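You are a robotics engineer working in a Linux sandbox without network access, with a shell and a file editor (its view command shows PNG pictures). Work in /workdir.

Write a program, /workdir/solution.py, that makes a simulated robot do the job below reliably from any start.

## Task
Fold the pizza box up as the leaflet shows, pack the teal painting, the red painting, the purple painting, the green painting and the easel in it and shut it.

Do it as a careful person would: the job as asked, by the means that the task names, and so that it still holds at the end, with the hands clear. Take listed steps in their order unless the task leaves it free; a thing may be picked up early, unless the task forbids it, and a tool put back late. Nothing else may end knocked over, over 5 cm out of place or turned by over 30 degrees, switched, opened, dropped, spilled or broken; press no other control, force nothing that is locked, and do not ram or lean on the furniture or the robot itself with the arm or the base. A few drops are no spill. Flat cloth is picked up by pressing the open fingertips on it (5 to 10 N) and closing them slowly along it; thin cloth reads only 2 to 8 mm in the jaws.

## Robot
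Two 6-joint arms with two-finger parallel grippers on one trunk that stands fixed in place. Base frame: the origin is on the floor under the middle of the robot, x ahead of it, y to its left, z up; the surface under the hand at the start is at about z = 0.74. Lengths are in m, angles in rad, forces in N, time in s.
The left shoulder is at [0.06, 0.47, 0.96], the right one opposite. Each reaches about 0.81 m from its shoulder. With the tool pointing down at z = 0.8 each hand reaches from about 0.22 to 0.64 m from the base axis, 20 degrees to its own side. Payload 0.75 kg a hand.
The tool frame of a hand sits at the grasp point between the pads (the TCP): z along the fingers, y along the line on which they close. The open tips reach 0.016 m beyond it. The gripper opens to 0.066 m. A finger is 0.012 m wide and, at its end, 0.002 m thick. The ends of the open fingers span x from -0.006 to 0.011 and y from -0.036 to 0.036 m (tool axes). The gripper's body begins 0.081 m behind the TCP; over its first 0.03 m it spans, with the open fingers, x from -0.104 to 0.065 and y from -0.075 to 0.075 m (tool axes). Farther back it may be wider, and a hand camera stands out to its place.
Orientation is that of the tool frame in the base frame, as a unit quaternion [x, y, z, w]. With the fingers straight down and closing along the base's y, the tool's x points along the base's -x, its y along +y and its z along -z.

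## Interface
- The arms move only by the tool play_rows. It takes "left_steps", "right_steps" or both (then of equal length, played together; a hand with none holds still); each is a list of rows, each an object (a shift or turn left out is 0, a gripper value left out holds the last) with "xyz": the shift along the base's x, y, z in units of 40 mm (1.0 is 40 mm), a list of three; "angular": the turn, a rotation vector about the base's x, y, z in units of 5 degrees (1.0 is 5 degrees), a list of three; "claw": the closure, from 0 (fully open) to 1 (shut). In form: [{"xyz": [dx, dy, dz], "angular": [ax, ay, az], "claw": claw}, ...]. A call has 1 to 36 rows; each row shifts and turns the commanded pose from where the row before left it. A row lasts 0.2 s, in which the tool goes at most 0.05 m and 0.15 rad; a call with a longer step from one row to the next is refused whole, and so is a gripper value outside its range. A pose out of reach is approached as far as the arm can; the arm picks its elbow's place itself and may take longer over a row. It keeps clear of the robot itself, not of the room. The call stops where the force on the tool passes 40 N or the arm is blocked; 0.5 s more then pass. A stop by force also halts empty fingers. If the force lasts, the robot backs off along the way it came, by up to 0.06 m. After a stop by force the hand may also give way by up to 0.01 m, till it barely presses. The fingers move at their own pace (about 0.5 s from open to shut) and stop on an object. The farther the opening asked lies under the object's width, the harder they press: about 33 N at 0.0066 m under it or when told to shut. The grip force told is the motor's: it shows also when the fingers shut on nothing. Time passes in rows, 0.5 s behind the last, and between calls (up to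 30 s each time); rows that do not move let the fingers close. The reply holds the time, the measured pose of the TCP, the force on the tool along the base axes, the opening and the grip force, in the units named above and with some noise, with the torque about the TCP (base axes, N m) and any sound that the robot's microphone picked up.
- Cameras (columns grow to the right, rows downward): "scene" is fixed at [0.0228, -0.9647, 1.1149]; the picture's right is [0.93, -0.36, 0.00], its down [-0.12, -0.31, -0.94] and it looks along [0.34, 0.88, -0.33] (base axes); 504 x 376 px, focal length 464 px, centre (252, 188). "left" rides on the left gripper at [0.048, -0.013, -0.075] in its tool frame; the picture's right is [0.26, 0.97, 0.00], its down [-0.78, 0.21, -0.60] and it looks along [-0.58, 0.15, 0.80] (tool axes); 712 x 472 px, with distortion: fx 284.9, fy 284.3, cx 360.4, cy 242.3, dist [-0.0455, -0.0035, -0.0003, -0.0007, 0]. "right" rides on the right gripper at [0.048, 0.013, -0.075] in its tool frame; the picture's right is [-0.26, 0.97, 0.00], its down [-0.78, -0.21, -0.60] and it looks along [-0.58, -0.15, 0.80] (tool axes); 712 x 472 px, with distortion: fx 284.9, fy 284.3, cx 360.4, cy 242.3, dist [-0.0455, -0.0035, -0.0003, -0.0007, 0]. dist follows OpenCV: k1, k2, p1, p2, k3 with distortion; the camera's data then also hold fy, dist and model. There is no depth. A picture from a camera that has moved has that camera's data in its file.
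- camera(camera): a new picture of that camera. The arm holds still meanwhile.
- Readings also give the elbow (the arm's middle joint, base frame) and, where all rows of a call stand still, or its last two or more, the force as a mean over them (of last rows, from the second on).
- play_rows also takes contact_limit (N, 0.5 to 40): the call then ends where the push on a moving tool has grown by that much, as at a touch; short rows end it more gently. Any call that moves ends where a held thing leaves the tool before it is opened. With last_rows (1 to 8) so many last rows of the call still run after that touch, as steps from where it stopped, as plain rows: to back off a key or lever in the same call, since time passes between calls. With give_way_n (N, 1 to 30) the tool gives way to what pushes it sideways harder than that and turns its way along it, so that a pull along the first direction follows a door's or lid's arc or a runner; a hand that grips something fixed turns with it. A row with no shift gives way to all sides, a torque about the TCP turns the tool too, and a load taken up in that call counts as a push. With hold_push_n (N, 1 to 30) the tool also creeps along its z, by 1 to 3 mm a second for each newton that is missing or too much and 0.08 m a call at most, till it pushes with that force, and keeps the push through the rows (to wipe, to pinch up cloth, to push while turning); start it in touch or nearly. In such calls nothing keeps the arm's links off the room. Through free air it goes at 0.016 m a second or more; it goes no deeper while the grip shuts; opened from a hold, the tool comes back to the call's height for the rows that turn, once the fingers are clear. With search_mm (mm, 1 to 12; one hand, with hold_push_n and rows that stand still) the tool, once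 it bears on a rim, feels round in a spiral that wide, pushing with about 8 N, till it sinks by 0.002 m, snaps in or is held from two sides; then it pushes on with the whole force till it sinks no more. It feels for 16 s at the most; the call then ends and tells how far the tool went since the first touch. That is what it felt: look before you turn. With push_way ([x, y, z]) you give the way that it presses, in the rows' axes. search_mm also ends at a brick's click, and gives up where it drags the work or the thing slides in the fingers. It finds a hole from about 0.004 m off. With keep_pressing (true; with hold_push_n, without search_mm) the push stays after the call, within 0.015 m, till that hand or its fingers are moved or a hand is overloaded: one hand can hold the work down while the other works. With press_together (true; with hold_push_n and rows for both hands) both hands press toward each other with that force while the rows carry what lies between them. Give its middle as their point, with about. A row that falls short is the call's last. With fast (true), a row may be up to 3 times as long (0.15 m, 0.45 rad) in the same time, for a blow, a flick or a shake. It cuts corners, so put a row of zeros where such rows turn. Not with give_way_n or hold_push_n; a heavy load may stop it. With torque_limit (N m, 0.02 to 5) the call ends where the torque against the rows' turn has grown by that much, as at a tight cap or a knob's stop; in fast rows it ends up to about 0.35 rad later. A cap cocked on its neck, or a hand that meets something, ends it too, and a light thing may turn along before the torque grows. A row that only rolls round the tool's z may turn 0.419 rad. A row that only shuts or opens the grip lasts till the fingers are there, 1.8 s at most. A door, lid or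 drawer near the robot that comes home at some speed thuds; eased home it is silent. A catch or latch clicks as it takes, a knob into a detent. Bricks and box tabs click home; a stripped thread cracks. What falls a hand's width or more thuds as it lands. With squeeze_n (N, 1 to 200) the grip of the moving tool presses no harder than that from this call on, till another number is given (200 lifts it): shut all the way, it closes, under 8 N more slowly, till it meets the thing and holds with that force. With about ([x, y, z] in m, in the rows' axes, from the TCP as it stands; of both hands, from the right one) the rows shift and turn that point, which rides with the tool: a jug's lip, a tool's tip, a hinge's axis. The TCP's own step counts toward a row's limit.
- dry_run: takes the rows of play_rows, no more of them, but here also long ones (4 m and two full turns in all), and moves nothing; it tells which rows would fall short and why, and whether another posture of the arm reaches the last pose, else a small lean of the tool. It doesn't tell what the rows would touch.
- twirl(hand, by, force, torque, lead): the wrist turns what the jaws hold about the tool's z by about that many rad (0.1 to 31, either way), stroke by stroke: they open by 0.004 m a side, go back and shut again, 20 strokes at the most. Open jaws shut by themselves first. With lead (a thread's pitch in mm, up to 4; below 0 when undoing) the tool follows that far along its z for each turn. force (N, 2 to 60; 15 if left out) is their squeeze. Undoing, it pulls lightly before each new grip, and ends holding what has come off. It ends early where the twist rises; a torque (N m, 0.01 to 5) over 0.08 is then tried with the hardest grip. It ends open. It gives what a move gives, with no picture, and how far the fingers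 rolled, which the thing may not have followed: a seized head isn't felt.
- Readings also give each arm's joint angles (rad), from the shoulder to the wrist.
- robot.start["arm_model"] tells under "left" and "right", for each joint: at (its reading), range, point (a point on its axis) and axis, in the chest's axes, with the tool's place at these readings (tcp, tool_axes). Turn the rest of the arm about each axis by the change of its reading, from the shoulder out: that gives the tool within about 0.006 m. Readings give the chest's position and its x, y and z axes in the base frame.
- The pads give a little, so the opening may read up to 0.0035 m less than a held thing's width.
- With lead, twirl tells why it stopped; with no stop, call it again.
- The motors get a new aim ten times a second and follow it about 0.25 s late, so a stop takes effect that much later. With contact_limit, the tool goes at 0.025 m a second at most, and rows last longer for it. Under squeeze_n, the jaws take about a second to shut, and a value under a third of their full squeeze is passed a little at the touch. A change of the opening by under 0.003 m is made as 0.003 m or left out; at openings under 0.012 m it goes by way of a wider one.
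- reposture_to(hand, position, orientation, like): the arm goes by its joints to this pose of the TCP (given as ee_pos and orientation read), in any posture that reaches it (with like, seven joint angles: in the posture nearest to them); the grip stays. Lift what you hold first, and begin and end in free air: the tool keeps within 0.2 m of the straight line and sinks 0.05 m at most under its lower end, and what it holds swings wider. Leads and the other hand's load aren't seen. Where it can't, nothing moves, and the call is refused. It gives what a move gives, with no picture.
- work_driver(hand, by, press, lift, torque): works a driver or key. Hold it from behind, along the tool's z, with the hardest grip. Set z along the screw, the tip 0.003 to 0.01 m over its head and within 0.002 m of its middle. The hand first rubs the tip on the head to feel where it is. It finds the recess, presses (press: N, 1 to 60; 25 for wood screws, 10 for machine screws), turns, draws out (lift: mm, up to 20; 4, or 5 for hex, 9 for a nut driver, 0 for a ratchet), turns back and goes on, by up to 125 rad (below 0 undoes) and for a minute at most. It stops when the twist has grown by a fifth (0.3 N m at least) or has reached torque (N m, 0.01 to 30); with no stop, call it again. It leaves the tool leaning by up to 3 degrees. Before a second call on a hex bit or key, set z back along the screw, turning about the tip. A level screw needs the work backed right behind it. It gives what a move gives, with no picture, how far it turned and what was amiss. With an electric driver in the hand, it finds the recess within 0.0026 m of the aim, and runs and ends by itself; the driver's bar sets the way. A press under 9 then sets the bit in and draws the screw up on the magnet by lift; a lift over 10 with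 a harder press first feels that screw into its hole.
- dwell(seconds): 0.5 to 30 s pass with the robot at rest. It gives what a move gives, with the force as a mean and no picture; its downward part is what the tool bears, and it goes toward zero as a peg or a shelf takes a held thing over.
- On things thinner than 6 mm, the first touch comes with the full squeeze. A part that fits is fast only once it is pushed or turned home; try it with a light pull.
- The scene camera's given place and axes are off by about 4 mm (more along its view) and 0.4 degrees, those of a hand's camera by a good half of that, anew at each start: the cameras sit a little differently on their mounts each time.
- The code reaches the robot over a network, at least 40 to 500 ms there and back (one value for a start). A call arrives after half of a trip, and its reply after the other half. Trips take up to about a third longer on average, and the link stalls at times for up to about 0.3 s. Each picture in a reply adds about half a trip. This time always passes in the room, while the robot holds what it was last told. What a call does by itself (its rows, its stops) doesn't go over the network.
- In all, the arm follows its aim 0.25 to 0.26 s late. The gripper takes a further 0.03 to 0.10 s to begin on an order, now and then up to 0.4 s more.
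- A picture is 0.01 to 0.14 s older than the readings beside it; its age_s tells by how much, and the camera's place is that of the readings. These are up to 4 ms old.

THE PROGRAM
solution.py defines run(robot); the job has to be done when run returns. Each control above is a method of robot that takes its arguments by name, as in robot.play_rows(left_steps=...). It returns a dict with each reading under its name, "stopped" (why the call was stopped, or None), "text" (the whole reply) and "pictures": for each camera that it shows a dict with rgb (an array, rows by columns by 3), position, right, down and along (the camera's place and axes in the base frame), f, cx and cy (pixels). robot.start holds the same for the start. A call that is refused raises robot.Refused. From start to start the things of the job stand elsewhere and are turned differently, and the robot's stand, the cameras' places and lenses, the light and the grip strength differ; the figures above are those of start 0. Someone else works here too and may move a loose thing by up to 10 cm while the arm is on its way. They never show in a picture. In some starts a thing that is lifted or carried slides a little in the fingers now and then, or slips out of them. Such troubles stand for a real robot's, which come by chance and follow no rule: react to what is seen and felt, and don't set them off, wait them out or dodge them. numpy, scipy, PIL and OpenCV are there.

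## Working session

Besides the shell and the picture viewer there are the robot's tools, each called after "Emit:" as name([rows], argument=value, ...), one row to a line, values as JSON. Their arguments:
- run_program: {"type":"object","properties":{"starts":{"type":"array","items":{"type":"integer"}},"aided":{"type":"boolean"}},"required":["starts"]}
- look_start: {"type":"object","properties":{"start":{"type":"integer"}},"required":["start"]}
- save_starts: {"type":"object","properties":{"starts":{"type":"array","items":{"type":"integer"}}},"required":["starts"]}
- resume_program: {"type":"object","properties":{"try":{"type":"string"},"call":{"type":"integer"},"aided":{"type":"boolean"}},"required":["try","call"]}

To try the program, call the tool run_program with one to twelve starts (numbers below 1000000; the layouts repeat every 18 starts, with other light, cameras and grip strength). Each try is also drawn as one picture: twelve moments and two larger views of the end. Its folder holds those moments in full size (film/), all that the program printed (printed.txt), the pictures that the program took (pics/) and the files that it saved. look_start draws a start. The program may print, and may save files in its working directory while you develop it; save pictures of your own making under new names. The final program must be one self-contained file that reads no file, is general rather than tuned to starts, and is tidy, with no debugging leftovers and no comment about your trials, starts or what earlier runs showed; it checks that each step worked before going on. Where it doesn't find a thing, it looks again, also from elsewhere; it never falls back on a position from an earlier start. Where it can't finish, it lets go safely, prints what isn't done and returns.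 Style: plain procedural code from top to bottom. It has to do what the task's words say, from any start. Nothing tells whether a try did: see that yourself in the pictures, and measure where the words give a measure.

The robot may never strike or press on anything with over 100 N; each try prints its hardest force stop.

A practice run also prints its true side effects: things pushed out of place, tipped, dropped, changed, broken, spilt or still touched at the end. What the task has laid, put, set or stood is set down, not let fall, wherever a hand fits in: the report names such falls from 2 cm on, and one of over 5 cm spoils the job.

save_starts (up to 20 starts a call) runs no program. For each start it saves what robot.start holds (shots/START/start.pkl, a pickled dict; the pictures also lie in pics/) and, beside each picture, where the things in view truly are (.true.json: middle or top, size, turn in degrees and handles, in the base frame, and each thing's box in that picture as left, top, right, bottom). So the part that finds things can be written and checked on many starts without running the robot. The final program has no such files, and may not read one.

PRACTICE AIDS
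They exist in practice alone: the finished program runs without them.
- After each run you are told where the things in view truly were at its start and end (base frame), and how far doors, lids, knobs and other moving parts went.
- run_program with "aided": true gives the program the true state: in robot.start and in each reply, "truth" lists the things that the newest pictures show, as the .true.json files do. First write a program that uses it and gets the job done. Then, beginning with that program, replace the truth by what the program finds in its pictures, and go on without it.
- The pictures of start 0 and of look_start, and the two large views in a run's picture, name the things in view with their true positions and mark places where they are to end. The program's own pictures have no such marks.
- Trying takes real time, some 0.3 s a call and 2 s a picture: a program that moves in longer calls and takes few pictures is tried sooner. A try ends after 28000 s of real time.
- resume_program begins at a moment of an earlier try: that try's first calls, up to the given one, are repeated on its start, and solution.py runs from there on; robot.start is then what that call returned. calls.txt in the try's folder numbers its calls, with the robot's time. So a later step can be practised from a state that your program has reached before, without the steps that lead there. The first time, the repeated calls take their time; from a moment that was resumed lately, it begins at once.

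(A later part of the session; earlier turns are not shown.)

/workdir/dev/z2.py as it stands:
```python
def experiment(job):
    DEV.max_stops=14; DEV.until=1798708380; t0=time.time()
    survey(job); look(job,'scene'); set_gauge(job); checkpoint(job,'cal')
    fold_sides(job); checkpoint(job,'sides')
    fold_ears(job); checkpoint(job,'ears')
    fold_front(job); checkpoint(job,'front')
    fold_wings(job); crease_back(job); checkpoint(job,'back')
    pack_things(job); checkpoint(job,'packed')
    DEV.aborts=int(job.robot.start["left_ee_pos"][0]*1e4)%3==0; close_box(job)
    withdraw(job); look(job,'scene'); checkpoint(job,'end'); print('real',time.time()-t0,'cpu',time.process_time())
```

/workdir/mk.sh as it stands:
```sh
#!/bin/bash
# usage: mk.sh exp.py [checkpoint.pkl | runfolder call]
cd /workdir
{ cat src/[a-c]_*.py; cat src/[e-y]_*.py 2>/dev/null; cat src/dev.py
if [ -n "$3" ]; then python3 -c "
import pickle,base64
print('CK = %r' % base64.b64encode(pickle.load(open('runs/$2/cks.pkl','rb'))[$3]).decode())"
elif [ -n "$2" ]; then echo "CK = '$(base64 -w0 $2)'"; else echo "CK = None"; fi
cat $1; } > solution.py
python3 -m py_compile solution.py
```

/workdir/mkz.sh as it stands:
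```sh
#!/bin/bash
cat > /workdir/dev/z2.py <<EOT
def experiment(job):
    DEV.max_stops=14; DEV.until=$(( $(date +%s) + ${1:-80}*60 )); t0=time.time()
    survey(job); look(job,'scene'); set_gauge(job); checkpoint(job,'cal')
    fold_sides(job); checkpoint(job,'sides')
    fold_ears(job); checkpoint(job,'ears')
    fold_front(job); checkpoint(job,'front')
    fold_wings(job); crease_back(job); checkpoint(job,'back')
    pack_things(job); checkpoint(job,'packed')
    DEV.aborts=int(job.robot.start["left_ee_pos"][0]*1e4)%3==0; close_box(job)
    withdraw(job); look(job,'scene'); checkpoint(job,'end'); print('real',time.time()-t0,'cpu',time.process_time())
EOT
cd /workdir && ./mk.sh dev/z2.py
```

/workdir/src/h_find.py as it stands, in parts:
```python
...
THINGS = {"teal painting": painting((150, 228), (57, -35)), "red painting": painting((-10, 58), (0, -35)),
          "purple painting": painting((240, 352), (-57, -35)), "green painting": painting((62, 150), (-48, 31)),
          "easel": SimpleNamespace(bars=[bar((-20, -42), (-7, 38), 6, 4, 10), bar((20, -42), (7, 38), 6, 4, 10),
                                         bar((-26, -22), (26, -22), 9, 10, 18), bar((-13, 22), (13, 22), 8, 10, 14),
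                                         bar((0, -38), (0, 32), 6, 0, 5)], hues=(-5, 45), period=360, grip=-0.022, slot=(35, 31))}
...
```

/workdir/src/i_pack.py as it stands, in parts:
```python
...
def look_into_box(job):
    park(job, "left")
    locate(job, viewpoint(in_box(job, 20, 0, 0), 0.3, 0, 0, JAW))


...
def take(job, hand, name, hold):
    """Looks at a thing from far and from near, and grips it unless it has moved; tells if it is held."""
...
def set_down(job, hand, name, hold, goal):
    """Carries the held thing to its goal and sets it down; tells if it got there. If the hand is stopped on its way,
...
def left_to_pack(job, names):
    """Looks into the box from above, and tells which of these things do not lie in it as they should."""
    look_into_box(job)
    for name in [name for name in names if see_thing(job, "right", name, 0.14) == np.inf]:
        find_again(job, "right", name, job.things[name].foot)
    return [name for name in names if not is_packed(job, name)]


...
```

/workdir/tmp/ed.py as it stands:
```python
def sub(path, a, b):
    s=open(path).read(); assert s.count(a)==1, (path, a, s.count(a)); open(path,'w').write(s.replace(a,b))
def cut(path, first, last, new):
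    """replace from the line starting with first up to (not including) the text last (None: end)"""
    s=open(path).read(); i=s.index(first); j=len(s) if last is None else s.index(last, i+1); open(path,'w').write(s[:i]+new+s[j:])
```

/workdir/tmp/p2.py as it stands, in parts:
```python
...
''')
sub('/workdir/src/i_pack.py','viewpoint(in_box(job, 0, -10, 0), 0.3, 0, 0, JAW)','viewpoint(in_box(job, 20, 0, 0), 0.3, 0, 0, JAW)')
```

```bash
cd /workdir; cat src/h_find.py src/i_pack.py src/j_main.py
```

```text
# ---------------------------------------------------------------- finding the paintings and the easel

def bar(a, b, width, low, high):
    """The corners of a level bar from a to b (mm)."""
    aside = width / 2 * unit([a[1] - b[1], b[0] - a[0]])
    return np.array([[*(end + side * aside), z] for end in np.array([a, b]) for side in (-1, 1) for z in (low, high)]) / 1000


def painting(hues, slot):
    return SimpleNamespace(bars=[bar((0, -25), (0, 25), 50, 0, 16)], hues=hues, period=90, grip=0.0, slot=slot)


# Each thing: its shape, its hues, the turn after which it looks the same, where along its y it is gripped
# across its x, and its place in the box (mm).
THINGS = {"teal painting": painting((150, 228), (57, -35)), "red painting": painting((-10, 58), (0, -35)),
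          "purple painting": painting((240, 352), (-57, -35)), "green painting": painting((62, 150), (-48, 31)),
          "easel": SimpleNamespace(bars=[bar((-20, -42), (-7, 38), 6, 4, 10), bar((20, -42), (7, 38), 6, 4, 10),
                                         bar((-26, -22), (26, -22), 9, 10, 18), bar((-13, 22), (13, 22), 8, 10, 14),
                                         bar((0, -38), (0, 32), 6, 0, 5)], hues=(-5, 45), period=360, grip=-0.022, slot=(35, 31))}
# Coloured (1) and plain (0) parts of a painting's back, a wooden frame, and of a thing that stands on edge.
PAINTING_BACK = [(bar((0, -24), (0, 24), 48, 16, 16), 0), (bar((0, -13), (0, 13), 26, 16, 16), 1)]
ON_EDGE = [(bar((0, -25), (0, 25), 16, 0, 50), 1)]


def evidence(view, name, on_table=False):
    """For each pixel: 1 if it has a thing's colour, and not that of the table, the board or the card; below 0 if it has
    another; 0 if glare or the fingers hide it. On the bare table, any brown counts for the easel."""
    tint = np.log((view.smooth[..., :2] + 6) / (view.smooth[..., 1:] + 6))
    grey = np.median(np.vstack([tint[(np.abs(view.warmth) < 0.06) & (view.hidden == 0)], [[-0.02, -0.04]] * 2000]), axis=0)
    woody = (np.abs(tint - grey - [0.19, 0.28]) < [0.07, 0.08]).all(axis=2)
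    wood = np.median(np.vstack([tint[woody], [grey + [0.19, 0.28]] * 5000]), axis=0)
    hue = cv2.cvtColor(view.smooth / 255, cv2.COLOR_RGB2HSV)[..., 0]
    low, high = THINGS[name].hues
    if name == "easel":
        redder = tint[..., 0] - wood[0]
        strength = np.minimum((redder + (0.04 if on_table else -0.04)) / 0.07, (0.45 - redder) / 0.1)
    else:
        between = np.clip((tint - grey) @ (wood - grey) / np.sum((wood - grey) ** 2), 0, 1.15)
        strength = (np.linalg.norm(tint - grey - between[..., None] * (wood - grey), axis=2) - 0.1) / (0.25 if low < 0 else 0.12)
    glare = (view.smooth.min(axis=2) > 205) | ((view.rgb.max(axis=2) > 250) & (view.smooth.min(axis=2) > 170))
    share = np.clip(strength, 0, 1) * ((hue - low) % 360 < high - low) * (view.light > 20) * ~glare
    return np.maximum((share - 0.25) / 0.75, np.where((view.hidden > 0) | glare, 0, -1))


def match_thing(view, name, parts, colour, near, reach, cell, yaws):
    """The best match of a thing's coloured parts, as seen at near (x, y, height of its foot), within reach of there:
    score, x, y and yaw."""
    half, steps = int(0.075 / cell), np.arange(-int(reach / cell) - int(0.075 / cell), int(reach / cell) + int(0.075 / cell) + 1)
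    level, eye = near[2] + 0.012, view.pos - near - 0.012 * EZ
    votes, best = top_down(view, colour, near[0] + cell * steps, near[1] + cell * steps, level), (-np.inf,)
    if name != "easel":
        votes = cv2.morphologyEx(votes, cv2.MORPH_CLOSE, np.ones((1 + 2 * int(0.004 / cell),) * 2))
    for yaw in yaws:
        shape = np.zeros((2 * half + 1,) * 2, np.uint8)
        for corners, coloured in parts:
            corners = corners @ turn(EZ, yaw).T - 0.012 * EZ
            flat = eye[:2] + (corners[:, :2] - eye[:2]) * eye[2] / (eye[2] - corners[:, 2:])
            cv2.fillConvexPoly(shape, cv2.convexHull(np.round(16 * (flat[:, ::-1] / cell + half)).astype(np.int32)), coloured, shift=4)
        around = cv2.dilate(shape, np.ones((1 + 2 * int(0.007 / cell),) * 2)) - shape
        score = (cv2.matchTemplate(votes, shape.astype(np.float32), cv2.TM_CCORR)
                 - cv2.matchTemplate(np.maximum(votes, 0), around.astype(np.float32), cv2.TM_CCORR)) / shape.sum()
        spot = np.unravel_index(score.argmax(), score.shape)
        best = max(best, (score.max(), *(near[:2] + cell * steps[half + np.array(spot)]), yaw))
    return best


def box_coordinates(job, point):
    """x and y of a point in the box frame, in mm."""
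    return 1000 * (np.asarray(point)[:2] - job.place[:2]) @ turn(EZ, job.place[2])[:2, :2]


def support(job, point):
    """The point below this one on the board, the box's floor or the table."""
    height = BOARD[2] if off_board(job, np.asarray(point)) < 0 else CARD if np.abs(box_coordinates(job, point)).max() < 96 else 0
    return np.r_[point[:2], TABLE + height]


def find_parts(job, view, name, parts, period, near, reach):
    """match_thing from coarse to fine: the thing's foot and yaw, and the score of the match."""
    _, x, y, yaw = match_thing(view, name, parts, evidence(view, name), np.r_[near[:2], TABLE + 0.006], reach, 0.003,
                               np.radians(np.arange(0, period, 10)))
    colour = evidence(view, name, support(job, (x, y))[2] == TABLE and off_board(job, np.array([x, y])) > 0.04)
    yaws = np.radians(np.arange(0, period, 6))
    for reach, cell in ((0.02, 0.0015), (0.005, 0.0007)):
        foot = support(job, (x, y))
        score, x, y, yaw = match_thing(view, name, parts, colour, foot, reach, cell, yaws)
        yaws = yaw + np.radians(np.arange(-6, 7))
    return SimpleNamespace(foot=np.r_[x, y, foot[2]], yaw=yaw, score=score)


def find_thing(job, view, name, near, reach):
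    """Where a picture shows a thing within reach of a point. A painting that has once been lost may lie on its face."""
    parts = [(corners, 1) for corners in THINGS[name].bars]
    sides = [parts, parts + PAINTING_BACK] if name in job.lost and name != "easel" else [parts]
    return max((find_parts(job, view, name, side, THINGS[name].period, near, reach) for side in sides), key=lambda thing: thing.score)


def find_things(job, names):
    """Looks over the table, from more and more places, until these things have been seen well."""
    best = {}
    for number, (hand, x, y) in enumerate((("left", 0.38, 0.1), ("left", 0.38, 0.3), ("left", 0.52, 0.2), ("left", 0.27, 0.05),
                                           ("left", 0.27, 0.35), ("right", 0.3, -0.15), ("right", 0.42, -0.1), ("right", 0.3, -0.4))):
        park(job, other_hand(hand))
        view = view_from(job, hand, pose([x, y, 1.0], DOWN, JAW))
        for name in names:
            thing = find_thing(job, view, name, (x + 0.08, y), 0.3)
            if thing.score > max(best[name].score if name in best else 0, 0.4):
                best[name] = thing
        if len(best) == len(names) and (min(thing.score for thing in best.values()) > 0.65 or number > 1):
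            job.things.update(best)
            for name in names: tell_thing(job, name, "found")
            return
    raise Failed("not found: the " + ", the ".join(name for name in names if name not in best))


def see_thing(job, hand, name, reach):
    """Measures a thing anew from where the hand is; tells how far it is from where it was thought to be.
    A weak match, as under glare, can only confirm that place."""
    old = job.things[name]
    thing = find_thing(job, look(job, hand), name, old.foot, reach)
    if thing.score < 0.35:
        print("not seen", name, thing.score)
        return 0.0 if thing.score > 0.15 and np.linalg.norm(thing.foot - old.foot) < 0.007 else np.inf
    period = np.radians(THINGS[name].period)
    turned = (thing.yaw - old.yaw + period / 2) % period - period / 2
    thing.yaw, job.things[name] = old.yaw + turned, thing
    tell_thing(job, name, "seen")
    return np.linalg.norm(thing.foot - old.foot) + 0.05 * abs(turned)


# ---------------------------------------------------------------- packing

def gripping(name, thing, hold, height=0.0, opening=JAW):
    """The pose with the jaws across a thing. hold: the hand's heading from the thing's yaw, and its lean back."""
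    rot = turn(EZ, thing.yaw) @ deg(EZ, hold[0]) @ deg(EY, -hold[1]) @ DOWN
    return by_finger(thing.foot + turn(EZ, thing.yaw) @ [0, THINGS[name].grip, 0.005 + height], rot, 0, opening)


def lying(foot, heading, hold):
    """A thing as it lies when a hand with this heading has set it down."""
    return SimpleNamespace(foot=foot, yaw=np.radians(heading - hold[0]))


def corners_of(name, thing):
    return np.vstack(THINGS[name].bars) @ turn(EZ, thing.yaw).T + thing.foot


def clearance(job, name, points):
    """How far points stay from the other things, seen from above."""
    gaps = [1.0]
    for other, thing in job.things.items():
        if other != name:
            size = np.abs(np.vstack(THINGS[other].bars)[:, :2]).max(axis=0)
            beyond = np.abs((points - thing.foot)[:, :2] @ turn(EZ, thing.yaw)[:2, :2]) - size
            gaps.append((np.linalg.norm(np.maximum(beyond, 0), axis=1) + np.minimum(beyond.max(axis=1), 0)).min())
    return min(gaps)


def off_walls(job, point):
    """How far a point lies outside the middle of the box's walls (below 0: inside)."""
    return (np.abs(box_coordinates(job, point)) - [96.5, 88]).max() / 1000


def fingers_at(point):
    """Points on the outside of the open fingers' ends."""
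    return point.pos + np.array([(x, side * y, z) for x in (-0.004, 0.012) for side in (-1, 1)
                                 for y, z in ((0.035, TIP), (0.04, 0))]) @ point.rot.T


def carrying_path(job, name, thing, goal, hold):
    """The poses by which a thing is carried: low over the others, and higher only over the box's walls."""
    start, end = (gripping(name, place, hold, 0, 0.0) for place in (thing, goal))
    ground, path = start.pos[2] - thing.foot[2] + TABLE, [start]
    for point in [start] + between(start, end, 0.015):
        beside = np.abs(box_coordinates(job, point.pos)).max() / 1000 - 0.15
        path.append(pose([*point.pos[:2], ground + np.interp(beside, [0.01, 0.06], [0.066, 0.04])], point.rot, 0.0))
    return path + [gripping(name, goal, hold, 0.022, 0.0)]


def holds_for(job, hand, name, thing, tilts):
    """The holds by which a hand can reach a thing without touching the others; those that graze a wall come last."""
    holds = [(twist, tilt) for tilt in tilts for twist in ((90, 270) if name == "easel" else (0, 90, 180, 270))]
    holds = [hold for hold in holds if clearance(job, name, fingers_at(gripping(name, thing, hold))) > 0.001
             and ease_of(job.arms[hand], [gripping(name, thing, hold, 0.05), gripping(name, thing, hold)]) > 0.03]
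    return sorted(holds, key=lambda hold: any(abs(off_walls(job, point)) < 0.007 for point in fingers_at(gripping(name, thing, hold))))


def way_room(job, hand, name, thing, goal, hold):
    return ease_of(job.arms[hand], carrying_path(job, name, thing, goal, hold)[::3] + [gripping(name, goal, hold)])


def slot_of(job, name, hold):
    return lying(in_box(job, *THINGS[name].slot, 3), np.degrees(job.place[2]), hold)


def way_to_box(job, name, thing):
    """The hold by which the right hand can take a thing to its place in the box, or None."""
    for hold in holds_for(job, "right", name, thing, (0, 12, 24)):
        if way_room(job, "right", name, thing, slot_of(job, name, hold), hold) > 0.03:
            return hold
    return None


def free_spots(job, name):
    """Level places between the arms where a thing can be set down, the handiest first."""
    radius, spots = (0.058 if name == "easel" else 0.046), []
    for point in np.mgrid[0.26:0.47:0.015, -0.04:0.17:0.015, 0:1].reshape(3, -1).T:
        gap = min(clearance(job, name, point[None]), np.abs(box_coordinates(job, point)).max() / 1000 - 0.115) - radius
        if gap > 0 and point[0] > job.edge + 0.04 and not -0.025 < off_board(job, point) < radius + 0.004:
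            far = max(np.linalg.norm((point - arm.points[1])[:2]) for arm in job.arms.values())
            spots.append((far - 2 * min(gap, 0.015) + max(0.305 - point[0], 0), *point))
    return [support(job, spot[1:]) for spot in sorted(spots)]


def plan_for(job, name):
    """The next move of a thing, as hand, hold and goal: into the box, or by the left hand to within the right one's reach."""
    thing = job.things[name]
    hold = way_to_box(job, name, thing)
    if hold:
        return "right", hold, slot_of(job, name, hold)
    holds = holds_for(job, "left", name, thing, (0, 12, 24, 33, 42, -12, -24))
    for spot in free_spots(job, name)[:12:2]:
        for hold in holds[:4]:
            for heading in (-70, -90, -45, -115, 0):
                goal = lying(spot, heading, hold)
                if way_room(job, "left", name, thing, goal, hold) > 0.03 and way_to_box(job, name, goal):
                    return "left", hold, goal
    return None


def hover(job, hand, name, hold):
    """The highest pose over a thing, up to 0.1 m, that the arm can reach."""
    options = [gripping(name, job.things[name], hold, height) for height in (0.1, 0.08, 0.05)]
    return next((option for option in options if ease_of(job.arms[hand], [option]) > 0.03), options[-1])


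def look_into_box(job):
    park(job, "left")
    locate(job, viewpoint(in_box(job, 20, 0, 0), 0.3, 0, 0, JAW))


def stroke_flat(job, hand, thing):
    """A fingertip strokes across a thing that stands on edge, so that it lies down: away from the box's walls,
    twice, and both times above what lies flat."""
    side, way = np.sign(off_walls(job, thing.foot)), turn(EZ, thing.yaw)[:, 0]
    way = way * side * np.sign(way[:2] @ (thing.foot[:2] - job.place[:2]))

    def stroke(height, hold):
        tips = [thing.foot + along * way for along in np.r_[-0.03, -0.03:0.041:0.005, 0.04]]
        heights = [0.09] + [height if side * off_walls(job, tip) > 0.01 else 0.06 for tip in tips[1:-1]] + [0.09]
        return [by_finger(np.r_[tip[:2], TABLE + z], across(way, EZ, -20, *hold), 0, 0.0) for tip, z in zip(tips, heights)]

    hold, room = best_hold(job, lambda hold: stroke(0.032, hold)[::4], hand=hand)
    print("stroke", hold, room, way)
    if room > 0:
        swing(job, hand, stroke(0.045, hold)[0])
        move(job, hand, *stroke(0.045, hold), *stroke(0.032, hold), step=0.007)
        say2(job, "stroked", hand)


def find_again(job, hand, name, spot):
    """Finds a thing that was lost near a spot. If it may have fallen on its edge, it is stroked flat first."""
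    job.lost.add(name)
    for stroked in (False, True):
        view = view_from(job, hand, viewpoint(support(job, spot), 0.25, 0, 0, JAW))
        flat, standing = find_thing(job, view, name, spot, 0.1), find_parts(job, view, name, ON_EDGE, 180, spot, 0.1)
        print("above", box_coordinates(job, flat.foot), flat.score, box_coordinates(job, standing.foot), np.degrees(standing.yaw), standing.score)
        if stroked or standing.score < max(flat.score - 0.15, 0.2):
            break
        stroke_flat(job, hand, standing)
        spot = standing.foot
    if flat.score > 0.5:
        job.things[name] = flat
        tell_thing(job, name, "again")
    else:
        find_things(job, [name])


def take(job, hand, name, hold):
    """Looks at a thing from far and from near, and grips it unless it has moved; tells if it is held."""
    arm = job.arms[hand]
    park(job, other_hand(hand))
    swing(job, hand, hover(job, hand, name, hold))
    shift = see_thing(job, hand, name, 0.14)
    if shift < 0.02:
        move(job, hand, gripping(name, job.things[name], hold, 0.03), step=0.012)
        shift = see_thing(job, hand, name, 0.14)
    if shift > 0.02:
        move(job, hand, pose(true_pose(arm)[0] + 0.02 * EZ, true_pose(arm)[1]))
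        if shift == np.inf:
            find_again(job, hand, name, job.things[name].foot)
        return False
    thing = job.things[name]
    move(job, hand, gripping(name, thing, hold, 0.017), step=0.006)
    settle(job, hand, gripping(name, thing, hold, 0.017))
    if move(job, hand, gripping(name, thing, hold), step=0.005, free=False):
        play(job, {hand: [gripping(name, thing, hold, 0, 0.0)] * 7}, free=False, squeeze_n=20)
    say_grip(job, hand, name, "grip")
    if 0.034 < arm.opening < 0.058:
        return True
    release(job, hand, JAW)
    return False


def release(job, hand, opening):
    """Opens the jaws where they are, and lifts the hand if it is low."""
    pos, rot = true_pose(job.arms[hand])
    play(job, {hand: [pose(pos, rot, opening)] * 4}, free=False, squeeze_n=200)
    if pos[2] < TABLE + 0.055:
        move(job, hand, pose(pos + 0.022 * EZ, rot, opening), step=0.006)
        move(job, hand, pose(pos + 0.045 * EZ, rot, opening), step=0.012)


def set_down(job, hand, name, hold, goal):
    """Carries the held thing to its goal and sets it down; tells if it got there. If the hand is stopped on its way,
    the thing is put back; if it slips out, it is looked for."""
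    arm, thing = job.arms[hand], job.things[name]
    path = carrying_path(job, name, thing, goal, hold)
    path = path_through(job, hand, path[1:2], 0.007) + path[2:-1] + between(*path[-2:], 0.009, ease=True)
    arrived = play(job, {hand: path}, carrying=True) and play(job, {hand: path[-1:] * 2}, carrying=True)
    if arm.opening < 0.03 or "held thing left" in (job.reply["stopped"] or ""):
        print("SLIPPED", name)
        release(job, hand, JAW)
        find_again(job, hand, name, true_pose(arm)[0])
        return False
    if not arrived:
        goal = thing
        move(job, hand, gripping(name, goal, hold, 0.05, 0.0), step=0.012, carrying=True)
    move(job, hand, gripping(name, goal, hold, -0.002, 0.0), step=0.004, free=False, carrying=True)
    say_grip(job, hand, name, "down")
    job.things[name], arrived = goal, arrived and arm.opening > 0.03
    release(job, hand, min(max(arm.opening, 0.048) + 0.009, JAW))
    return arrived


def is_packed(job, name):
    """Whether a thing lies on the box's floor, clear of where the lid's wings and flap go."""
    corners = np.array([box_coordinates(job, corner) for corner in corners_of(name, job.things[name])])
    return np.abs(corners[:, 0]).max() < 87 and -80 < corners[:, 1].min() and corners[:, 1].max() < 68


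def left_to_pack(job, names):
    """Looks into the box from above, and tells which of these things do not lie in it as they should."""
    look_into_box(job)
    for name in [name for name in names if see_thing(job, "right", name, 0.14) == np.inf]:
        find_again(job, "right", name, job.things[name].foot)
    return [name for name in names if not is_packed(job, name)]


def pack_things(job):
    """Packs the things in the order of their list; one is left for later only while others are in its way."""
    find_things(job, list(THINGS))
    todo = list(THINGS)
    for _ in range(40):
        name, plan = next(((name, plan) for name in todo for plan in [plan_for(job, name)] if plan), (None, None))
        if plan is None:
            break
        hand, hold, goal = plan
        print("--", name, hand, hold, goal.foot * 1e3, np.degrees(goal.yaw))
        if take(job, hand, name, hold) and set_down(job, hand, name, hold, goal) and hand == "right":
            out = left_to_pack(job, [other for other in THINGS if other == name or other not in todo])
            todo = [other for other in THINGS if other in out or other in todo and other != name]
    out = [name for name in todo if not is_packed(job, name)]
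    if out:
        raise Failed("not packed: the " + ", the ".join(out))


# ---------------------------------------------------------------- the job

def withdraw(job):
    """Lets go of whatever the hands hold, and takes them up and out of the way."""
    for hand in HANDS:
        try:
            if true_pose(job.arms[hand])[0][2] < TABLE + 0.2:
                release(job, hand, JAW)
            park(job, hand)
        except (Failed, job.robot.Refused) as reason:
            print("The %s hand could not be taken away: %s" % (hand, reason))


def run(robot):
    job = make_job(robot)
    steps = [("finding the box", survey), ("folding up the sides", fold_sides), ("folding in the ears", fold_ears),
             ("folding the front wall", fold_front), ("folding the lid's wings and flap", fold_wings),
             ("creasing the back wall", crease_back), ("packing", pack_things), ("shutting the lid", close_box)]
    for number, (_, step) in enumerate(steps):
        try:
            step(job)
        except (Failed, robot.Refused) as reason:
            print("Stopped: %s. Not done: %s." % (reason, ", ".join(title for title, _ in steps[number:])))
            break
    else:
        print("The box is folded, packed and shut.")
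    withdraw(job)
```

```bash
cd /workdir; ls runs | tail -32 | tr '\n' ' '; cd tmp; python3 - <<'E'
from ed import *
sub('/workdir/src/i_pack.py','''        if take(job, hand, name, hold) and set_down(job, hand, name, hold, goal) and hand == "right":
            out = left_to_pack(job, [other for other in THINGS if other == name or other not in todo])
            todo = [other for other in THINGS if other in out or other in todo and other != name]
''','''        done = take(job, hand, name, hold) and set_down(job, hand, name, hold, goal)
        if done and hand == "right":
            out = left_to_pack(job, [other for other in THINGS if other == name or other not in todo])
            todo = [other for other in THINGS if other in out or other in todo and other != name]
        elif not done and name in job.lost:
            look_into_box(job)
''')
E
cd /workdir; ./mkz.sh 80; df -h /workdir | tail -1; free -m
```

```text
095_start41 095_start44 095_start46 095_start49 095_start50 095_start52 096_start33 097_start33 098_start33 099_start30 100_start30 101_start30 102_start30 103_start30 104_start30 105_start30 106_start20 106_start21 106_start22 106_start29 106_start30 106_start33 106_start35 106_start37 106_start42 106_start43 106_start50 106_start51 107_start33 108_start33 109_start33 110_start33 /dev/vda        252G   11G   71G  14% /
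               total        used        free      shared  buff/cache   available
Mem:            3984         331        3732          13          87        3652
Swap:              0           0           0
```

Emit:
run_program(starts=[33,54,55,57,59,62,63,64,66,67,69,70], aided=true)

```text
start 33: the program ran to its end; ended at 2099 s after 869 calls; force stops 1, the hardest at 40 N; side effects: none; picture: runs/111_start33/film.png
truly, at the start (base frame, m): pizza box middle [0.469, -0.201, 0.741], turned 164.0 degrees; teal painting middle [0.504, 0.084, 0.757], turned 8.0 degrees; pizza box inside top [0.469, -0.202, 0.743], turned 164.0 degrees; red painting middle [0.593, 0.097, 0.757], turned 9.0 degrees; purple painting middle [0.49, 0.179, 0.757], turned 7.0 degrees; green painting middle [0.58, 0.191, 0.757], turned 10.0 degrees; easel middle [0.521, 0.279, 0.758], turned 8.0 degrees; pizza box right side middle [0.353, -0.167, 0.741], turned to 0.0 degrees (shut 90.0, open 0.0); pizza box right front ear middle [0.386, -0.054, 0.741], turned to -0.0 degrees (shut 90.0, open 0.0); pizza box right back ear middle [0.322, -0.278, 0.741], turned to 0.0 degrees (shut 90.0, open 0.0); mini painting board middle [0.535, 0.185, 0.744], turned 8.0 degrees; pizza box front wall middle [0.501, -0.089, 0.741], turned to -0.0 degrees (shut 90.0, open 0.0); pizza box wall top middle [0.508, -0.063, 0.741], turned to -0.0 degrees (shut 90.0, open 0.0); pizza box inner wall middle [0.516, -0.037, 0.741], turned to 0.0 degrees (shut 90.0, open 0.0); pizza box back wall middle [0.437, -0.312, 0.741], turned to -0.0 degrees (shut 90.0, open 0.0); pizza box right lid wing middle [0.299, -0.391, 0.741], turned to 0.0 degrees (shut 90.0, open 0.0)
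truly, at the end (base frame, m): pizza box middle [0.365, -0.178, 0.741], turned -179.0 degrees; pizza box inside top [0.365, -0.18, 0.743], turned -179.0 degrees; easel middle [0.399, -0.147, 0.752], turned -89.0 degrees; pizza box back wall middle [0.367, -0.271, 0.766], turned to 87.5 degrees (shut 90.0, open 0.0); pizza box right back ear middle [0.297, -0.268, 0.766], turned to 89.4 degrees (shut 90.0, open 0.0); pizza box lid middle [0.365, -0.185, 0.786], turned to 94.6 degrees (shut 90.0, open 0.0); pizza box right lid wing middle [0.275, -0.185, 0.767], turned to 96.3 degrees (shut 90.0, open 0.0); pizza box right side middle [0.268, -0.18, 0.766], turned to 89.7 degrees (shut 90.0, open 0.0); pizza box left side middle [0.462, -0.176, 0.766], turned to 89.7 degrees (shut 90.0, open 0.0); pizza box wall top middle [0.363, -0.09, 0.789], turned to 93.9 degrees (shut 90.0, open 0.0); pizza box lid flap middle [0.363, -0.098, 0.763], turned to 85.1 degrees (shut 90.0, open 0.0); pizza box inner wall middle [0.363, -0.094, 0.765], turned to 85.2 degrees (shut 90.0, open 0.0); pizza box front wall middle [0.363, -0.086, 0.766], turned to 89.4 degrees (shut 90.0, open 0.0); mini painting board middle [0.535, 0.185, 0.744], turned 8.0 degrees
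truly, parts that move: pizza box right side turns from 90 (shut) to 0 (open) degrees: 0 at the start, 0 to 153.9 on the way, 89.7 at the end; pizza box right front ear turns from 90 (shut) to 0 (open) degrees: -0 at the start, -53 to 145 on the way, 89.6 at the end; pizza box right back ear turns from 90 (shut) to 0 (open) degrees: 0 at the start, -53.1 to 154 on the way, 89.4 at the end; pizza box front wall turns from 90 (shut) to 0 (open) degrees: -0 at the start, -1.3 to 91.5 on the way, 89.4 at the end; pizza box wall top turns from 90 (shut) to 0 (open) degrees: -0 at the start, -0.1 to 97.8 on the way, 93.9 at the end; pizza box inner wall turns from 90 (shut) to 0 (open) degrees: 0 at the start, 0 to 110.3 on the way, 85.2 at the end; pizza box back wall turns from 90 (shut) to 0 (open) degrees: -0 at the start, -0.4 to 90.5 on the way, 87.5 at the end; pizza box right lid wing turns from 90 (shut) to 0 (open) degrees: 0 at the start, 0 to 165.4 on the way, 96.3 at the end
CHECKPOINT back call 616 t 1576 365 -176 y6 t0 | s90,90 fe90,90 be86,88 F89,94,85 w95,97,67 L38,-0
CHECKPOINT packed call 820 t 1960 365 -176 y6 t0 | s90,90 fe90,90 be86,86 F89,94,85 w95,97,67 L38,-0
CHECKPOINT end call 869 t 2099 365 -178 y1 t0 | s90,90 fe90,90 be89,89 F89,94,85 w94,96,85 L88,95

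start 54: the program ran to its end; ended at 2092 s after 850 calls; force stops 0; side effects: none; picture: runs/111_start54/film.png
truly, at the start (base frame, m): pizza box middle [0.319, -0.186, 0.741], turned 158.0 degrees; teal painting middle [0.472, 0.347, 0.757], turned 159.0 degrees; pizza box inside top [0.319, -0.187, 0.743], turned 158.0 degrees; red painting middle [0.388, 0.38, 0.757], turned 160.0 degrees; purple painting middle [0.438, 0.259, 0.757], turned 157.0 degrees; green painting middle [0.354, 0.291, 0.757], turned 161.0 degrees; easel middle [0.362, 0.186, 0.758], turned 159.0 degrees; pizza box right front ear middle [0.251, -0.032, 0.741], turned to -0.0 degrees (shut 90.0, open 0.0); pizza box wall top middle [0.372, -0.053, 0.741], turned to -0.0 degrees (shut 90.0, open 0.0); pizza box inner wall middle [0.382, -0.028, 0.741], turned to 0.0 degrees (shut 90.0, open 0.0); pizza box front wall middle [0.362, -0.078, 0.741], turned to -0.0 degrees (shut 90.0, open 0.0); pizza box right side middle [0.207, -0.141, 0.741], turned to 0.0 degrees (shut 90.0, open 0.0); pizza box left front ear middle [0.475, -0.122, 0.741], turned to -0.0 degrees (shut 90.0, open 0.0); mini painting board middle [0.396, 0.275, 0.744], turned 159.0 degrees; pizza box right back ear middle [0.165, -0.248, 0.741], turned to 0.0 degrees (shut 90.0, open 0.0); pizza box left side middle [0.431, -0.231, 0.741], turned to 0.0 degrees (shut 90.0, open 0.0)
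truly, at the end (base frame, m): pizza box middle [0.338, -0.169, 0.741], turned -179.0 degrees; pizza box inside top [0.338, -0.171, 0.743], turned -179.0 degrees; easel middle [0.375, -0.137, 0.752], turned -90.0 degrees; pizza box back wall middle [0.34, -0.262, 0.766], turned to 87.5 degrees (shut 90.0, open 0.0); pizza box right back ear middle [0.27, -0.259, 0.766], turned to 89.5 degrees (shut 90.0, open 0.0); mini painting board middle [0.396, 0.275, 0.744], turned 159.0 degrees; pizza box left back ear middle [0.409, -0.257, 0.766], turned to 89.4 degrees (shut 90.0, open 0.0); pizza box lid middle [0.338, -0.176, 0.786], turned to 94.6 degrees (shut 90.0, open 0.0); pizza box right lid wing middle [0.247, -0.175, 0.767], turned to 92.7 degrees (shut 90.0, open 0.0); pizza box right side middle [0.242, -0.171, 0.766], turned to 89.6 degrees (shut 90.0, open 0.0); pizza box left lid wing middle [0.429, -0.172, 0.767], turned to 95.6 degrees (shut 90.0, open 0.0); pizza box left side middle [0.435, -0.168, 0.766], turned to 89.8 degrees (shut 90.0, open 0.0); box leaflet middle [0.616, -0.216, 0.873], turned -91.0 degrees; pizza box wall top middle [0.337, -0.081, 0.789], turned to 92.0 degrees (shut 90.0, open 0.0); pizza box lid flap middle [0.337, -0.089, 0.763], turned to 85.1 degrees (shut 90.0, open 0.0); pizza box inner wall middle [0.337, -0.084, 0.766], turned to 87.2 degrees (shut 90.0, open 0.0)
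truly, parts that move: pizza box right front ear turns from 90 (shut) to 0 (open) degrees: -0 at the start, -15.9 to 145.1 on the way, 89.6 at the end; pizza box wall top turns from 90 (shut) to 0 (open) degrees: -0 at the start, -0.1 to 97.7 on the way, 92 at the end; pizza box inner wall turns from 90 (shut) to 0 (open) degrees: 0 at the start, -0.2 to 105.9 on the way, 87.2 at the end; pizza box front wall turns from 90 (shut) to 0 (open) degrees: -0 at the start, -1.4 to 91.6 on the way, 89.4 at the end; pizza box right side turns from 90 (shut) to 0 (open) degrees: 0 at the start, 0 to 143.5 on the way, 89.6 at the end; pizza box left front ear turns from 90 (shut) to 0 (open) degrees: -0 at the start, -53.1 to 144.8 on the way, 89.6 at the end; pizza box right back ear turns from 90 (shut) to 0 (open) degrees: 0 at the start, -16.3 to 154.8 on the way, 89.5 at the end; pizza box left side turns from 90 (shut) to 0 (open) degrees: 0 at the start, 0 to 153.3 on the way, 89.8 at the end
CHECKPOINT back call 598 t 1547 341 -187 y0 t0 | be86,89 w96,95,72 L38,-0
CHECKPOINT packed call 783 t 1912 341 -187 y0 t0 | be86,89 w96,95,72 L38,-0
CHECKPOINT end call 850 t 2092 338 -169 y1 t0 | be89,90 w96,93,85 L88,95

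start 55: the program ran to its end; ended at 2266 s after 938 calls; force stops 0; side effects: none; picture: runs/111_start55/film.png
truly, at the start (base frame, m): pizza box middle [0.442, -0.183, 0.741], turned -162.0 degrees; teal painting middle [0.546, 0.261, 0.757], turned 122.0 degrees; pizza box inside top [0.443, -0.185, 0.743], turned -162.0 degrees; red painting middle [0.499, 0.338, 0.757], turned 122.0 degrees; purple painting middle [0.465, 0.211, 0.757], turned 120.0 degrees; green painting middle [0.418, 0.288, 0.757], turned 124.0 degrees; easel middle [0.361, 0.2, 0.758], turned 122.0 degrees; mini painting board middle [0.441, 0.249, 0.744], turned 122.0 degrees; pizza box right front ear middle [0.291, -0.109, 0.741], turned to -0.0 degrees (shut 90.0, open 0.0); pizza box wall top middle [0.397, -0.047, 0.741], turned to -0.0 degrees (shut 90.0, open 0.0); pizza box inner wall middle [0.389, -0.021, 0.741], turned to 0.0 degrees (shut 90.0, open 0.0); pizza box front wall middle [0.406, -0.073, 0.741], turned to -0.0 degrees (shut 90.0, open 0.0); pizza box right side middle [0.327, -0.221, 0.741], turned to 0.0 degrees (shut 90.0, open 0.0); pizza box left front ear middle [0.52, -0.034, 0.741], turned to -0.0 degrees (shut 90.0, open 0.0); pizza box right back ear middle [0.364, -0.33, 0.741], turned to 0.0 degrees (shut 90.0, open 0.0); pizza box left side middle [0.557, -0.145, 0.741], turned to 0.0 degrees (shut 90.0, open 0.0)
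truly, at the end (base frame, m): pizza box inside top [0.35, -0.18, 0.743], turned -179.0 degrees; easel middle [0.383, -0.145, 0.752], turned -88.0 degrees; pizza box back wall middle [0.352, -0.271, 0.766], turned to 87.5 degrees (shut 90.0, open 0.0); pizza box right back ear middle [0.282, -0.267, 0.766], turned to 89.5 degrees (shut 90.0, open 0.0); pizza box lid middle [0.35, -0.185, 0.786], turned to 94.6 degrees (shut 90.0, open 0.0); mini painting board middle [0.441, 0.249, 0.744], turned 122.0 degrees; pizza box right side middle [0.253, -0.179, 0.766], turned to 89.6 degrees (shut 90.0, open 0.0); pizza box left lid wing middle [0.44, -0.181, 0.767], turned to 95.3 degrees (shut 90.0, open 0.0); pizza box left side middle [0.447, -0.176, 0.766], turned to 89.6 degrees (shut 90.0, open 0.0); pizza box wall top middle [0.349, -0.089, 0.789], turned to 92.1 degrees (shut 90.0, open 0.0); pizza box lid flap middle [0.349, -0.098, 0.763], turned to 85.1 degrees (shut 90.0, open 0.0); pizza box inner wall middle [0.349, -0.093, 0.766], turned to 87.1 degrees (shut 90.0, open 0.0); pizza box front wall middle [0.349, -0.086, 0.766], turned to 89.4 degrees (shut 90.0, open 0.0)
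truly, parts that move: pizza box right front ear turns from 90 (shut) to 0 (open) degrees: -0 at the start, -26.8 to 145.7 on the way, 89.6 at the end; pizza box wall top turns from 90 (shut) to 0 (open) degrees: -0 at the start, -0.1 to 97.8 on the way, 92.1 at the end; pizza box inner wall turns from 90 (shut) to 0 (open) degrees: 0 at the start, 0 to 110.2 on the way, 87.1 at the end; pizza box front wall turns from 90 (shut) to 0 (open) degrees: -0 at the start, -2.6 to 93.2 on the way, 89.4 at the end; pizza box right side turns from 90 (shut) to 0 (open) degrees: 0 at the start, 0 to 145.9 on the way, 89.6 at the end; pizza box left front ear turns from 90 (shut) to 0 (open) degrees: -0 at the start, -26.4 to 145 on the way, 89.6 at the end; pizza box right back ear turns from 90 (shut) to 0 (open) degrees: 0 at the start, -26.8 to 152.8 on the way, 89.5 at the end; pizza box left side turns from 90 (shut) to 0 (open) degrees: 0 at the start, 0 to 145.8 on the way, 89.6 at the end
CHECKPOINT back call 716 t 1812 350 -181 y0 t0 | be86,88 w96,95,73 L38,-0
CHECKPOINT packed call 904 t 2168 350 -181 y0 t0 | be86,88 w96,95,73 L38,-0
CHECKPOINT end call 938 t 2266 350 -178 y1 t0 | be90,90 w95,94,85 L88,95

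start 57: the program ran to its end; ended at 1864 s after 773 calls; force stops 0; side effects: none; picture: runs/111_start57/film.png
truly, at the start (base frame, m): pizza box middle [0.347, -0.229, 0.741], turned -154.0 degrees; teal painting middle [0.485, 0.259, 0.757], turned 174.0 degrees; pizza box inside top [0.348, -0.231, 0.743], turned -154.0 degrees; red painting middle [0.396, 0.269, 0.757], turned 175.0 degrees; purple painting middle [0.476, 0.165, 0.757], turned 173.0 degrees; green painting middle [0.386, 0.174, 0.757], turned 176.0 degrees; easel middle [0.421, 0.075, 0.758], turned 174.0 degrees; mini painting board middle [0.431, 0.17, 0.744], turned 174.0 degrees; pizza box front wall middle [0.297, -0.125, 0.741], turned to -0.0 degrees (shut 90.0, open 0.0); pizza box wall top middle [0.285, -0.1, 0.741], turned to -0.0 degrees (shut 90.0, open 0.0); pizza box left front ear middle [0.405, -0.071, 0.741], turned to -0.0 degrees (shut 90.0, open 0.0); pizza box inner wall middle [0.274, -0.076, 0.741], turned to 0.0 degrees (shut 90.0, open 0.0); pizza box left side middle [0.456, -0.177, 0.741], turned to 0.0 degrees (shut 90.0, open 0.0); pizza box right front ear middle [0.188, -0.175, 0.741], turned to -0.0 degrees (shut 90.0, open 0.0); pizza box right side middle [0.238, -0.281, 0.741], turned to 0.0 degrees (shut 90.0, open 0.0); pizza box back wall middle [0.397, -0.333, 0.741], turned to -0.0 degrees (shut 90.0, open 0.0)
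truly, at the end (base frame, m): pizza box middle [0.348, -0.183, 0.741], turned -180.0 degrees; teal painting middle [0.406, -0.216, 0.751], turned 91.0 degrees; pizza box inside top [0.348, -0.184, 0.743], turned -180.0 degrees; red painting middle [0.351, -0.215, 0.751], turned 91.0 degrees; purple painting middle [0.4, 0.098, 0.768], turned 114.0 degrees; green painting middle [0.301, -0.151, 0.751], turned 92.0 degrees; easel middle [0.421, 0.075, 0.758], turned 174.0 degrees; pizza box right lid wing middle [0.26, -0.373, 0.84], turned to 96.8 degrees (shut 90.0, open 0.0); pizza box lid flap middle [0.35, -0.442, 0.895], turned to 74.5 degrees (shut 90.0, open 0.0); pizza box lid middle [0.35, -0.381, 0.824], turned to -0.2 degrees (shut 90.0, open 0.0); pizza box right back ear middle [0.279, -0.272, 0.766], turned to 89.3 degrees (shut 90.0, open 0.0); pizza box right side middle [0.251, -0.183, 0.766], turned to 89.7 degrees (shut 90.0, open 0.0); pizza box left lid wing middle [0.441, -0.371, 0.84], turned to 91.1 degrees (shut 90.0, open 0.0); pizza box back wall middle [0.349, -0.293, 0.756], turned to 37.7 degrees (shut 90.0, open 0.0); pizza box left back ear middle [0.418, -0.272, 0.766], turned to 85.9 degrees (shut 90.0, open 0.0); pizza box wall top middle [0.347, -0.094, 0.789], turned to 94.2 degrees (shut 90.0, open 0.0)
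truly, parts that move: pizza box front wall turns from 90 (shut) to 0 (open) degrees: -0 at the start, -2.1 to 92.4 on the way, 89.4 at the end; pizza box wall top turns from 90 (shut) to 0 (open) degrees: -0 at the start, -0.1 to 97.8 on the way, 94.2 at the end; pizza box left front ear turns from 90 (shut) to 0 (open) degrees: -0 at the start, -26.8 to 145.3 on the way, 89.6 at the end; pizza box inner wall turns from 90 (shut) to 0 (open) degrees: 0 at the start, 0 to 108.5 on the way, 84.9 at the end; pizza box left side turns from 90 (shut) to 0 (open) degrees: 0 at the start, 0 to 145.9 on the way, 89.7 at the end; pizza box right front ear turns from 90 (shut) to 0 (open) degrees: -0 at the start, -26.5 to 144.5 on the way, 89.6 at the end; pizza box right side turns from 90 (shut) to 0 (open) degrees: 0 at the start, 0 to 145.7 on the way, 89.7 at the end; pizza box back wall turns from 90 (shut) to 0 (open) degrees: -0 at the start, -0.4 to 37.8 on the way, 37.7 at the end
CHECKPOINT back call 628 t 1588 348 -183 y0 t0 | s90,90 fe90,90 be86,89 F89,94,85 w91,97,74 L38,-0
FAILED not packed: the purple painting, the easel

start 59: the program ran to its end; ended at 1943 s after 714 calls; force stops 0; side effects: none; picture: runs/111_start59/film.png
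truly, at the start (base frame, m): pizza box middle [0.465, -0.241, 0.741], turned -176.0 degrees; teal painting middle [0.482, 0.176, 0.757], turned -111.0 degrees; pizza box inside top [0.465, -0.243, 0.743], turned -176.0 degrees; red painting middle [0.449, 0.092, 0.757], turned -110.0 degrees; purple painting middle [0.57, 0.142, 0.757], turned -112.0 degrees; green painting middle [0.538, 0.058, 0.757], turned -109.0 degrees; easel middle [0.643, 0.066, 0.758], turned -111.0 degrees; pizza box right front ear middle [0.336, -0.133, 0.741], turned to -0.0 degrees (shut 90.0, open 0.0); pizza box right side middle [0.344, -0.25, 0.741], turned to 0.0 degrees (shut 90.0, open 0.0); pizza box front wall middle [0.456, -0.125, 0.741], turned to -0.0 degrees (shut 90.0, open 0.0); pizza box wall top middle [0.454, -0.098, 0.741], turned to -0.0 degrees (shut 90.0, open 0.0); pizza box inner wall middle [0.452, -0.071, 0.741], turned to 0.0 degrees (shut 90.0, open 0.0); mini painting board middle [0.554, 0.1, 0.744], turned -111.0 degrees; pizza box right back ear middle [0.353, -0.365, 0.741], turned to 0.0 degrees (shut 90.0, open 0.0); pizza box back wall middle [0.474, -0.356, 0.741], turned to -0.0 degrees (shut 90.0, open 0.0); pizza box left front ear middle [0.576, -0.115, 0.741], turned to -0.0 degrees (shut 90.0, open 0.0)
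truly, at the end (base frame, m): pizza box middle [0.349, -0.183, 0.741], turned -180.0 degrees; teal painting middle [0.482, 0.176, 0.757], turned -111.0 degrees; pizza box inside top [0.349, -0.185, 0.743], turned -180.0 degrees; red painting middle [0.449, 0.092, 0.757], turned -110.0 degrees; purple painting middle [0.57, 0.142, 0.757], turned -112.0 degrees; green painting middle [0.538, 0.058, 0.757], turned -109.0 degrees; easel middle [0.643, 0.066, 0.758], turned -111.0 degrees; pizza box lid flap middle [0.35, -0.433, 0.905], turned to 73.3 degrees (shut 90.0, open 0.0); pizza box lid middle [0.35, -0.377, 0.829], turned to 4.2 degrees (shut 90.0, open 0.0); pizza box left lid wing middle [0.44, -0.367, 0.845], turned to 95.5 degrees (shut 90.0, open 0.0); pizza box right lid wing middle [0.26, -0.368, 0.845], turned to 95.6 degrees (shut 90.0, open 0.0); pizza box back wall middle [0.349, -0.294, 0.756], turned to 37.9 degrees (shut 90.0, open 0.0); pizza box left back ear middle [0.419, -0.272, 0.766], turned to 88.0 degrees (shut 90.0, open 0.0); pizza box right back ear middle [0.279, -0.272, 0.766], turned to 89.3 degrees (shut 90.0, open 0.0); pizza box left side middle [0.445, -0.183, 0.766], turned to 89.9 degrees (shut 90.0, open 0.0); pizza box right side middle [0.252, -0.184, 0.766], turned to 89.3 degrees (shut 90.0, open 0.0)
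truly, parts that move: pizza box right front ear turns from 90 (shut) to 0 (open) degrees: -0 at the start, -9.6 to 144.8 on the way, 89.6 at the end; pizza box right side turns from 90 (shut) to 0 (open) degrees: 0 at the start, 0 to 140.7 on the way, 89.3 at the end; pizza box front wall turns from 90 (shut) to 0 (open) degrees: -0 at the start, -0.6 to 91.7 on the way, 89.4 at the end; pizza box wall top turns from 90 (shut) to 0 (open) degrees: -0 at the start, -0.2 to 97.4 on the way, 90.7 at the end; pizza box inner wall turns from 90 (shut) to 0 (open) degrees: 0 at the start, 0 to 108 on the way, 88.4 at the end; pizza box right back ear turns from 90 (shut) to 0 (open) degrees: 0 at the start, -9.8 to 154.8 on the way, 89.3 at the end; pizza box back wall turns from 90 (shut) to 0 (open) degrees: -0 at the start, -0.4 to 87.5 on the way, 37.9 at the end; pizza box left front ear turns from 90 (shut) to 0 (open) degrees: -0 at the start, -31.8 to 145 on the way, 89.6 at the end
FAILED the lid could not be raised

start 62: the program ran to its end; ended at 2404 s after 1007 calls; force stops 2, the hardest at 40 N; side effects: none; picture: runs/111_start62/film.png
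truly, at the start (base frame, m): pizza box middle [0.44, -0.277, 0.741], turned -165.0 degrees; teal painting middle [0.624, 0.206, 0.757], turned 135.0 degrees; pizza box inside top [0.44, -0.279, 0.743], turned -165.0 degrees; red painting middle [0.56, 0.27, 0.757], turned 136.0 degrees; purple painting middle [0.556, 0.139, 0.757], turned 133.0 degrees; green painting middle [0.493, 0.203, 0.757], turned 137.0 degrees; easel middle [0.457, 0.104, 0.758], turned 135.0 degrees; pizza box inner wall middle [0.396, -0.113, 0.741], turned to 0.0 degrees (shut 90.0, open 0.0); pizza box wall top middle [0.403, -0.139, 0.741], turned to -0.0 degrees (shut 90.0, open 0.0); pizza box front wall middle [0.41, -0.165, 0.741], turned to -0.0 degrees (shut 90.0, open 0.0); pizza box right front ear middle [0.293, -0.195, 0.741], turned to -0.0 degrees (shut 90.0, open 0.0); mini painting board middle [0.525, 0.171, 0.744], turned 135.0 degrees; pizza box left front ear middle [0.526, -0.133, 0.741], turned to -0.0 degrees (shut 90.0, open 0.0); pizza box right side middle [0.323, -0.308, 0.741], turned to 0.0 degrees (shut 90.0, open 0.0); pizza box left side middle [0.556, -0.246, 0.741], turned to 0.0 degrees (shut 90.0, open 0.0); pizza box back wall middle [0.47, -0.389, 0.741], turned to -0.0 degrees (shut 90.0, open 0.0)
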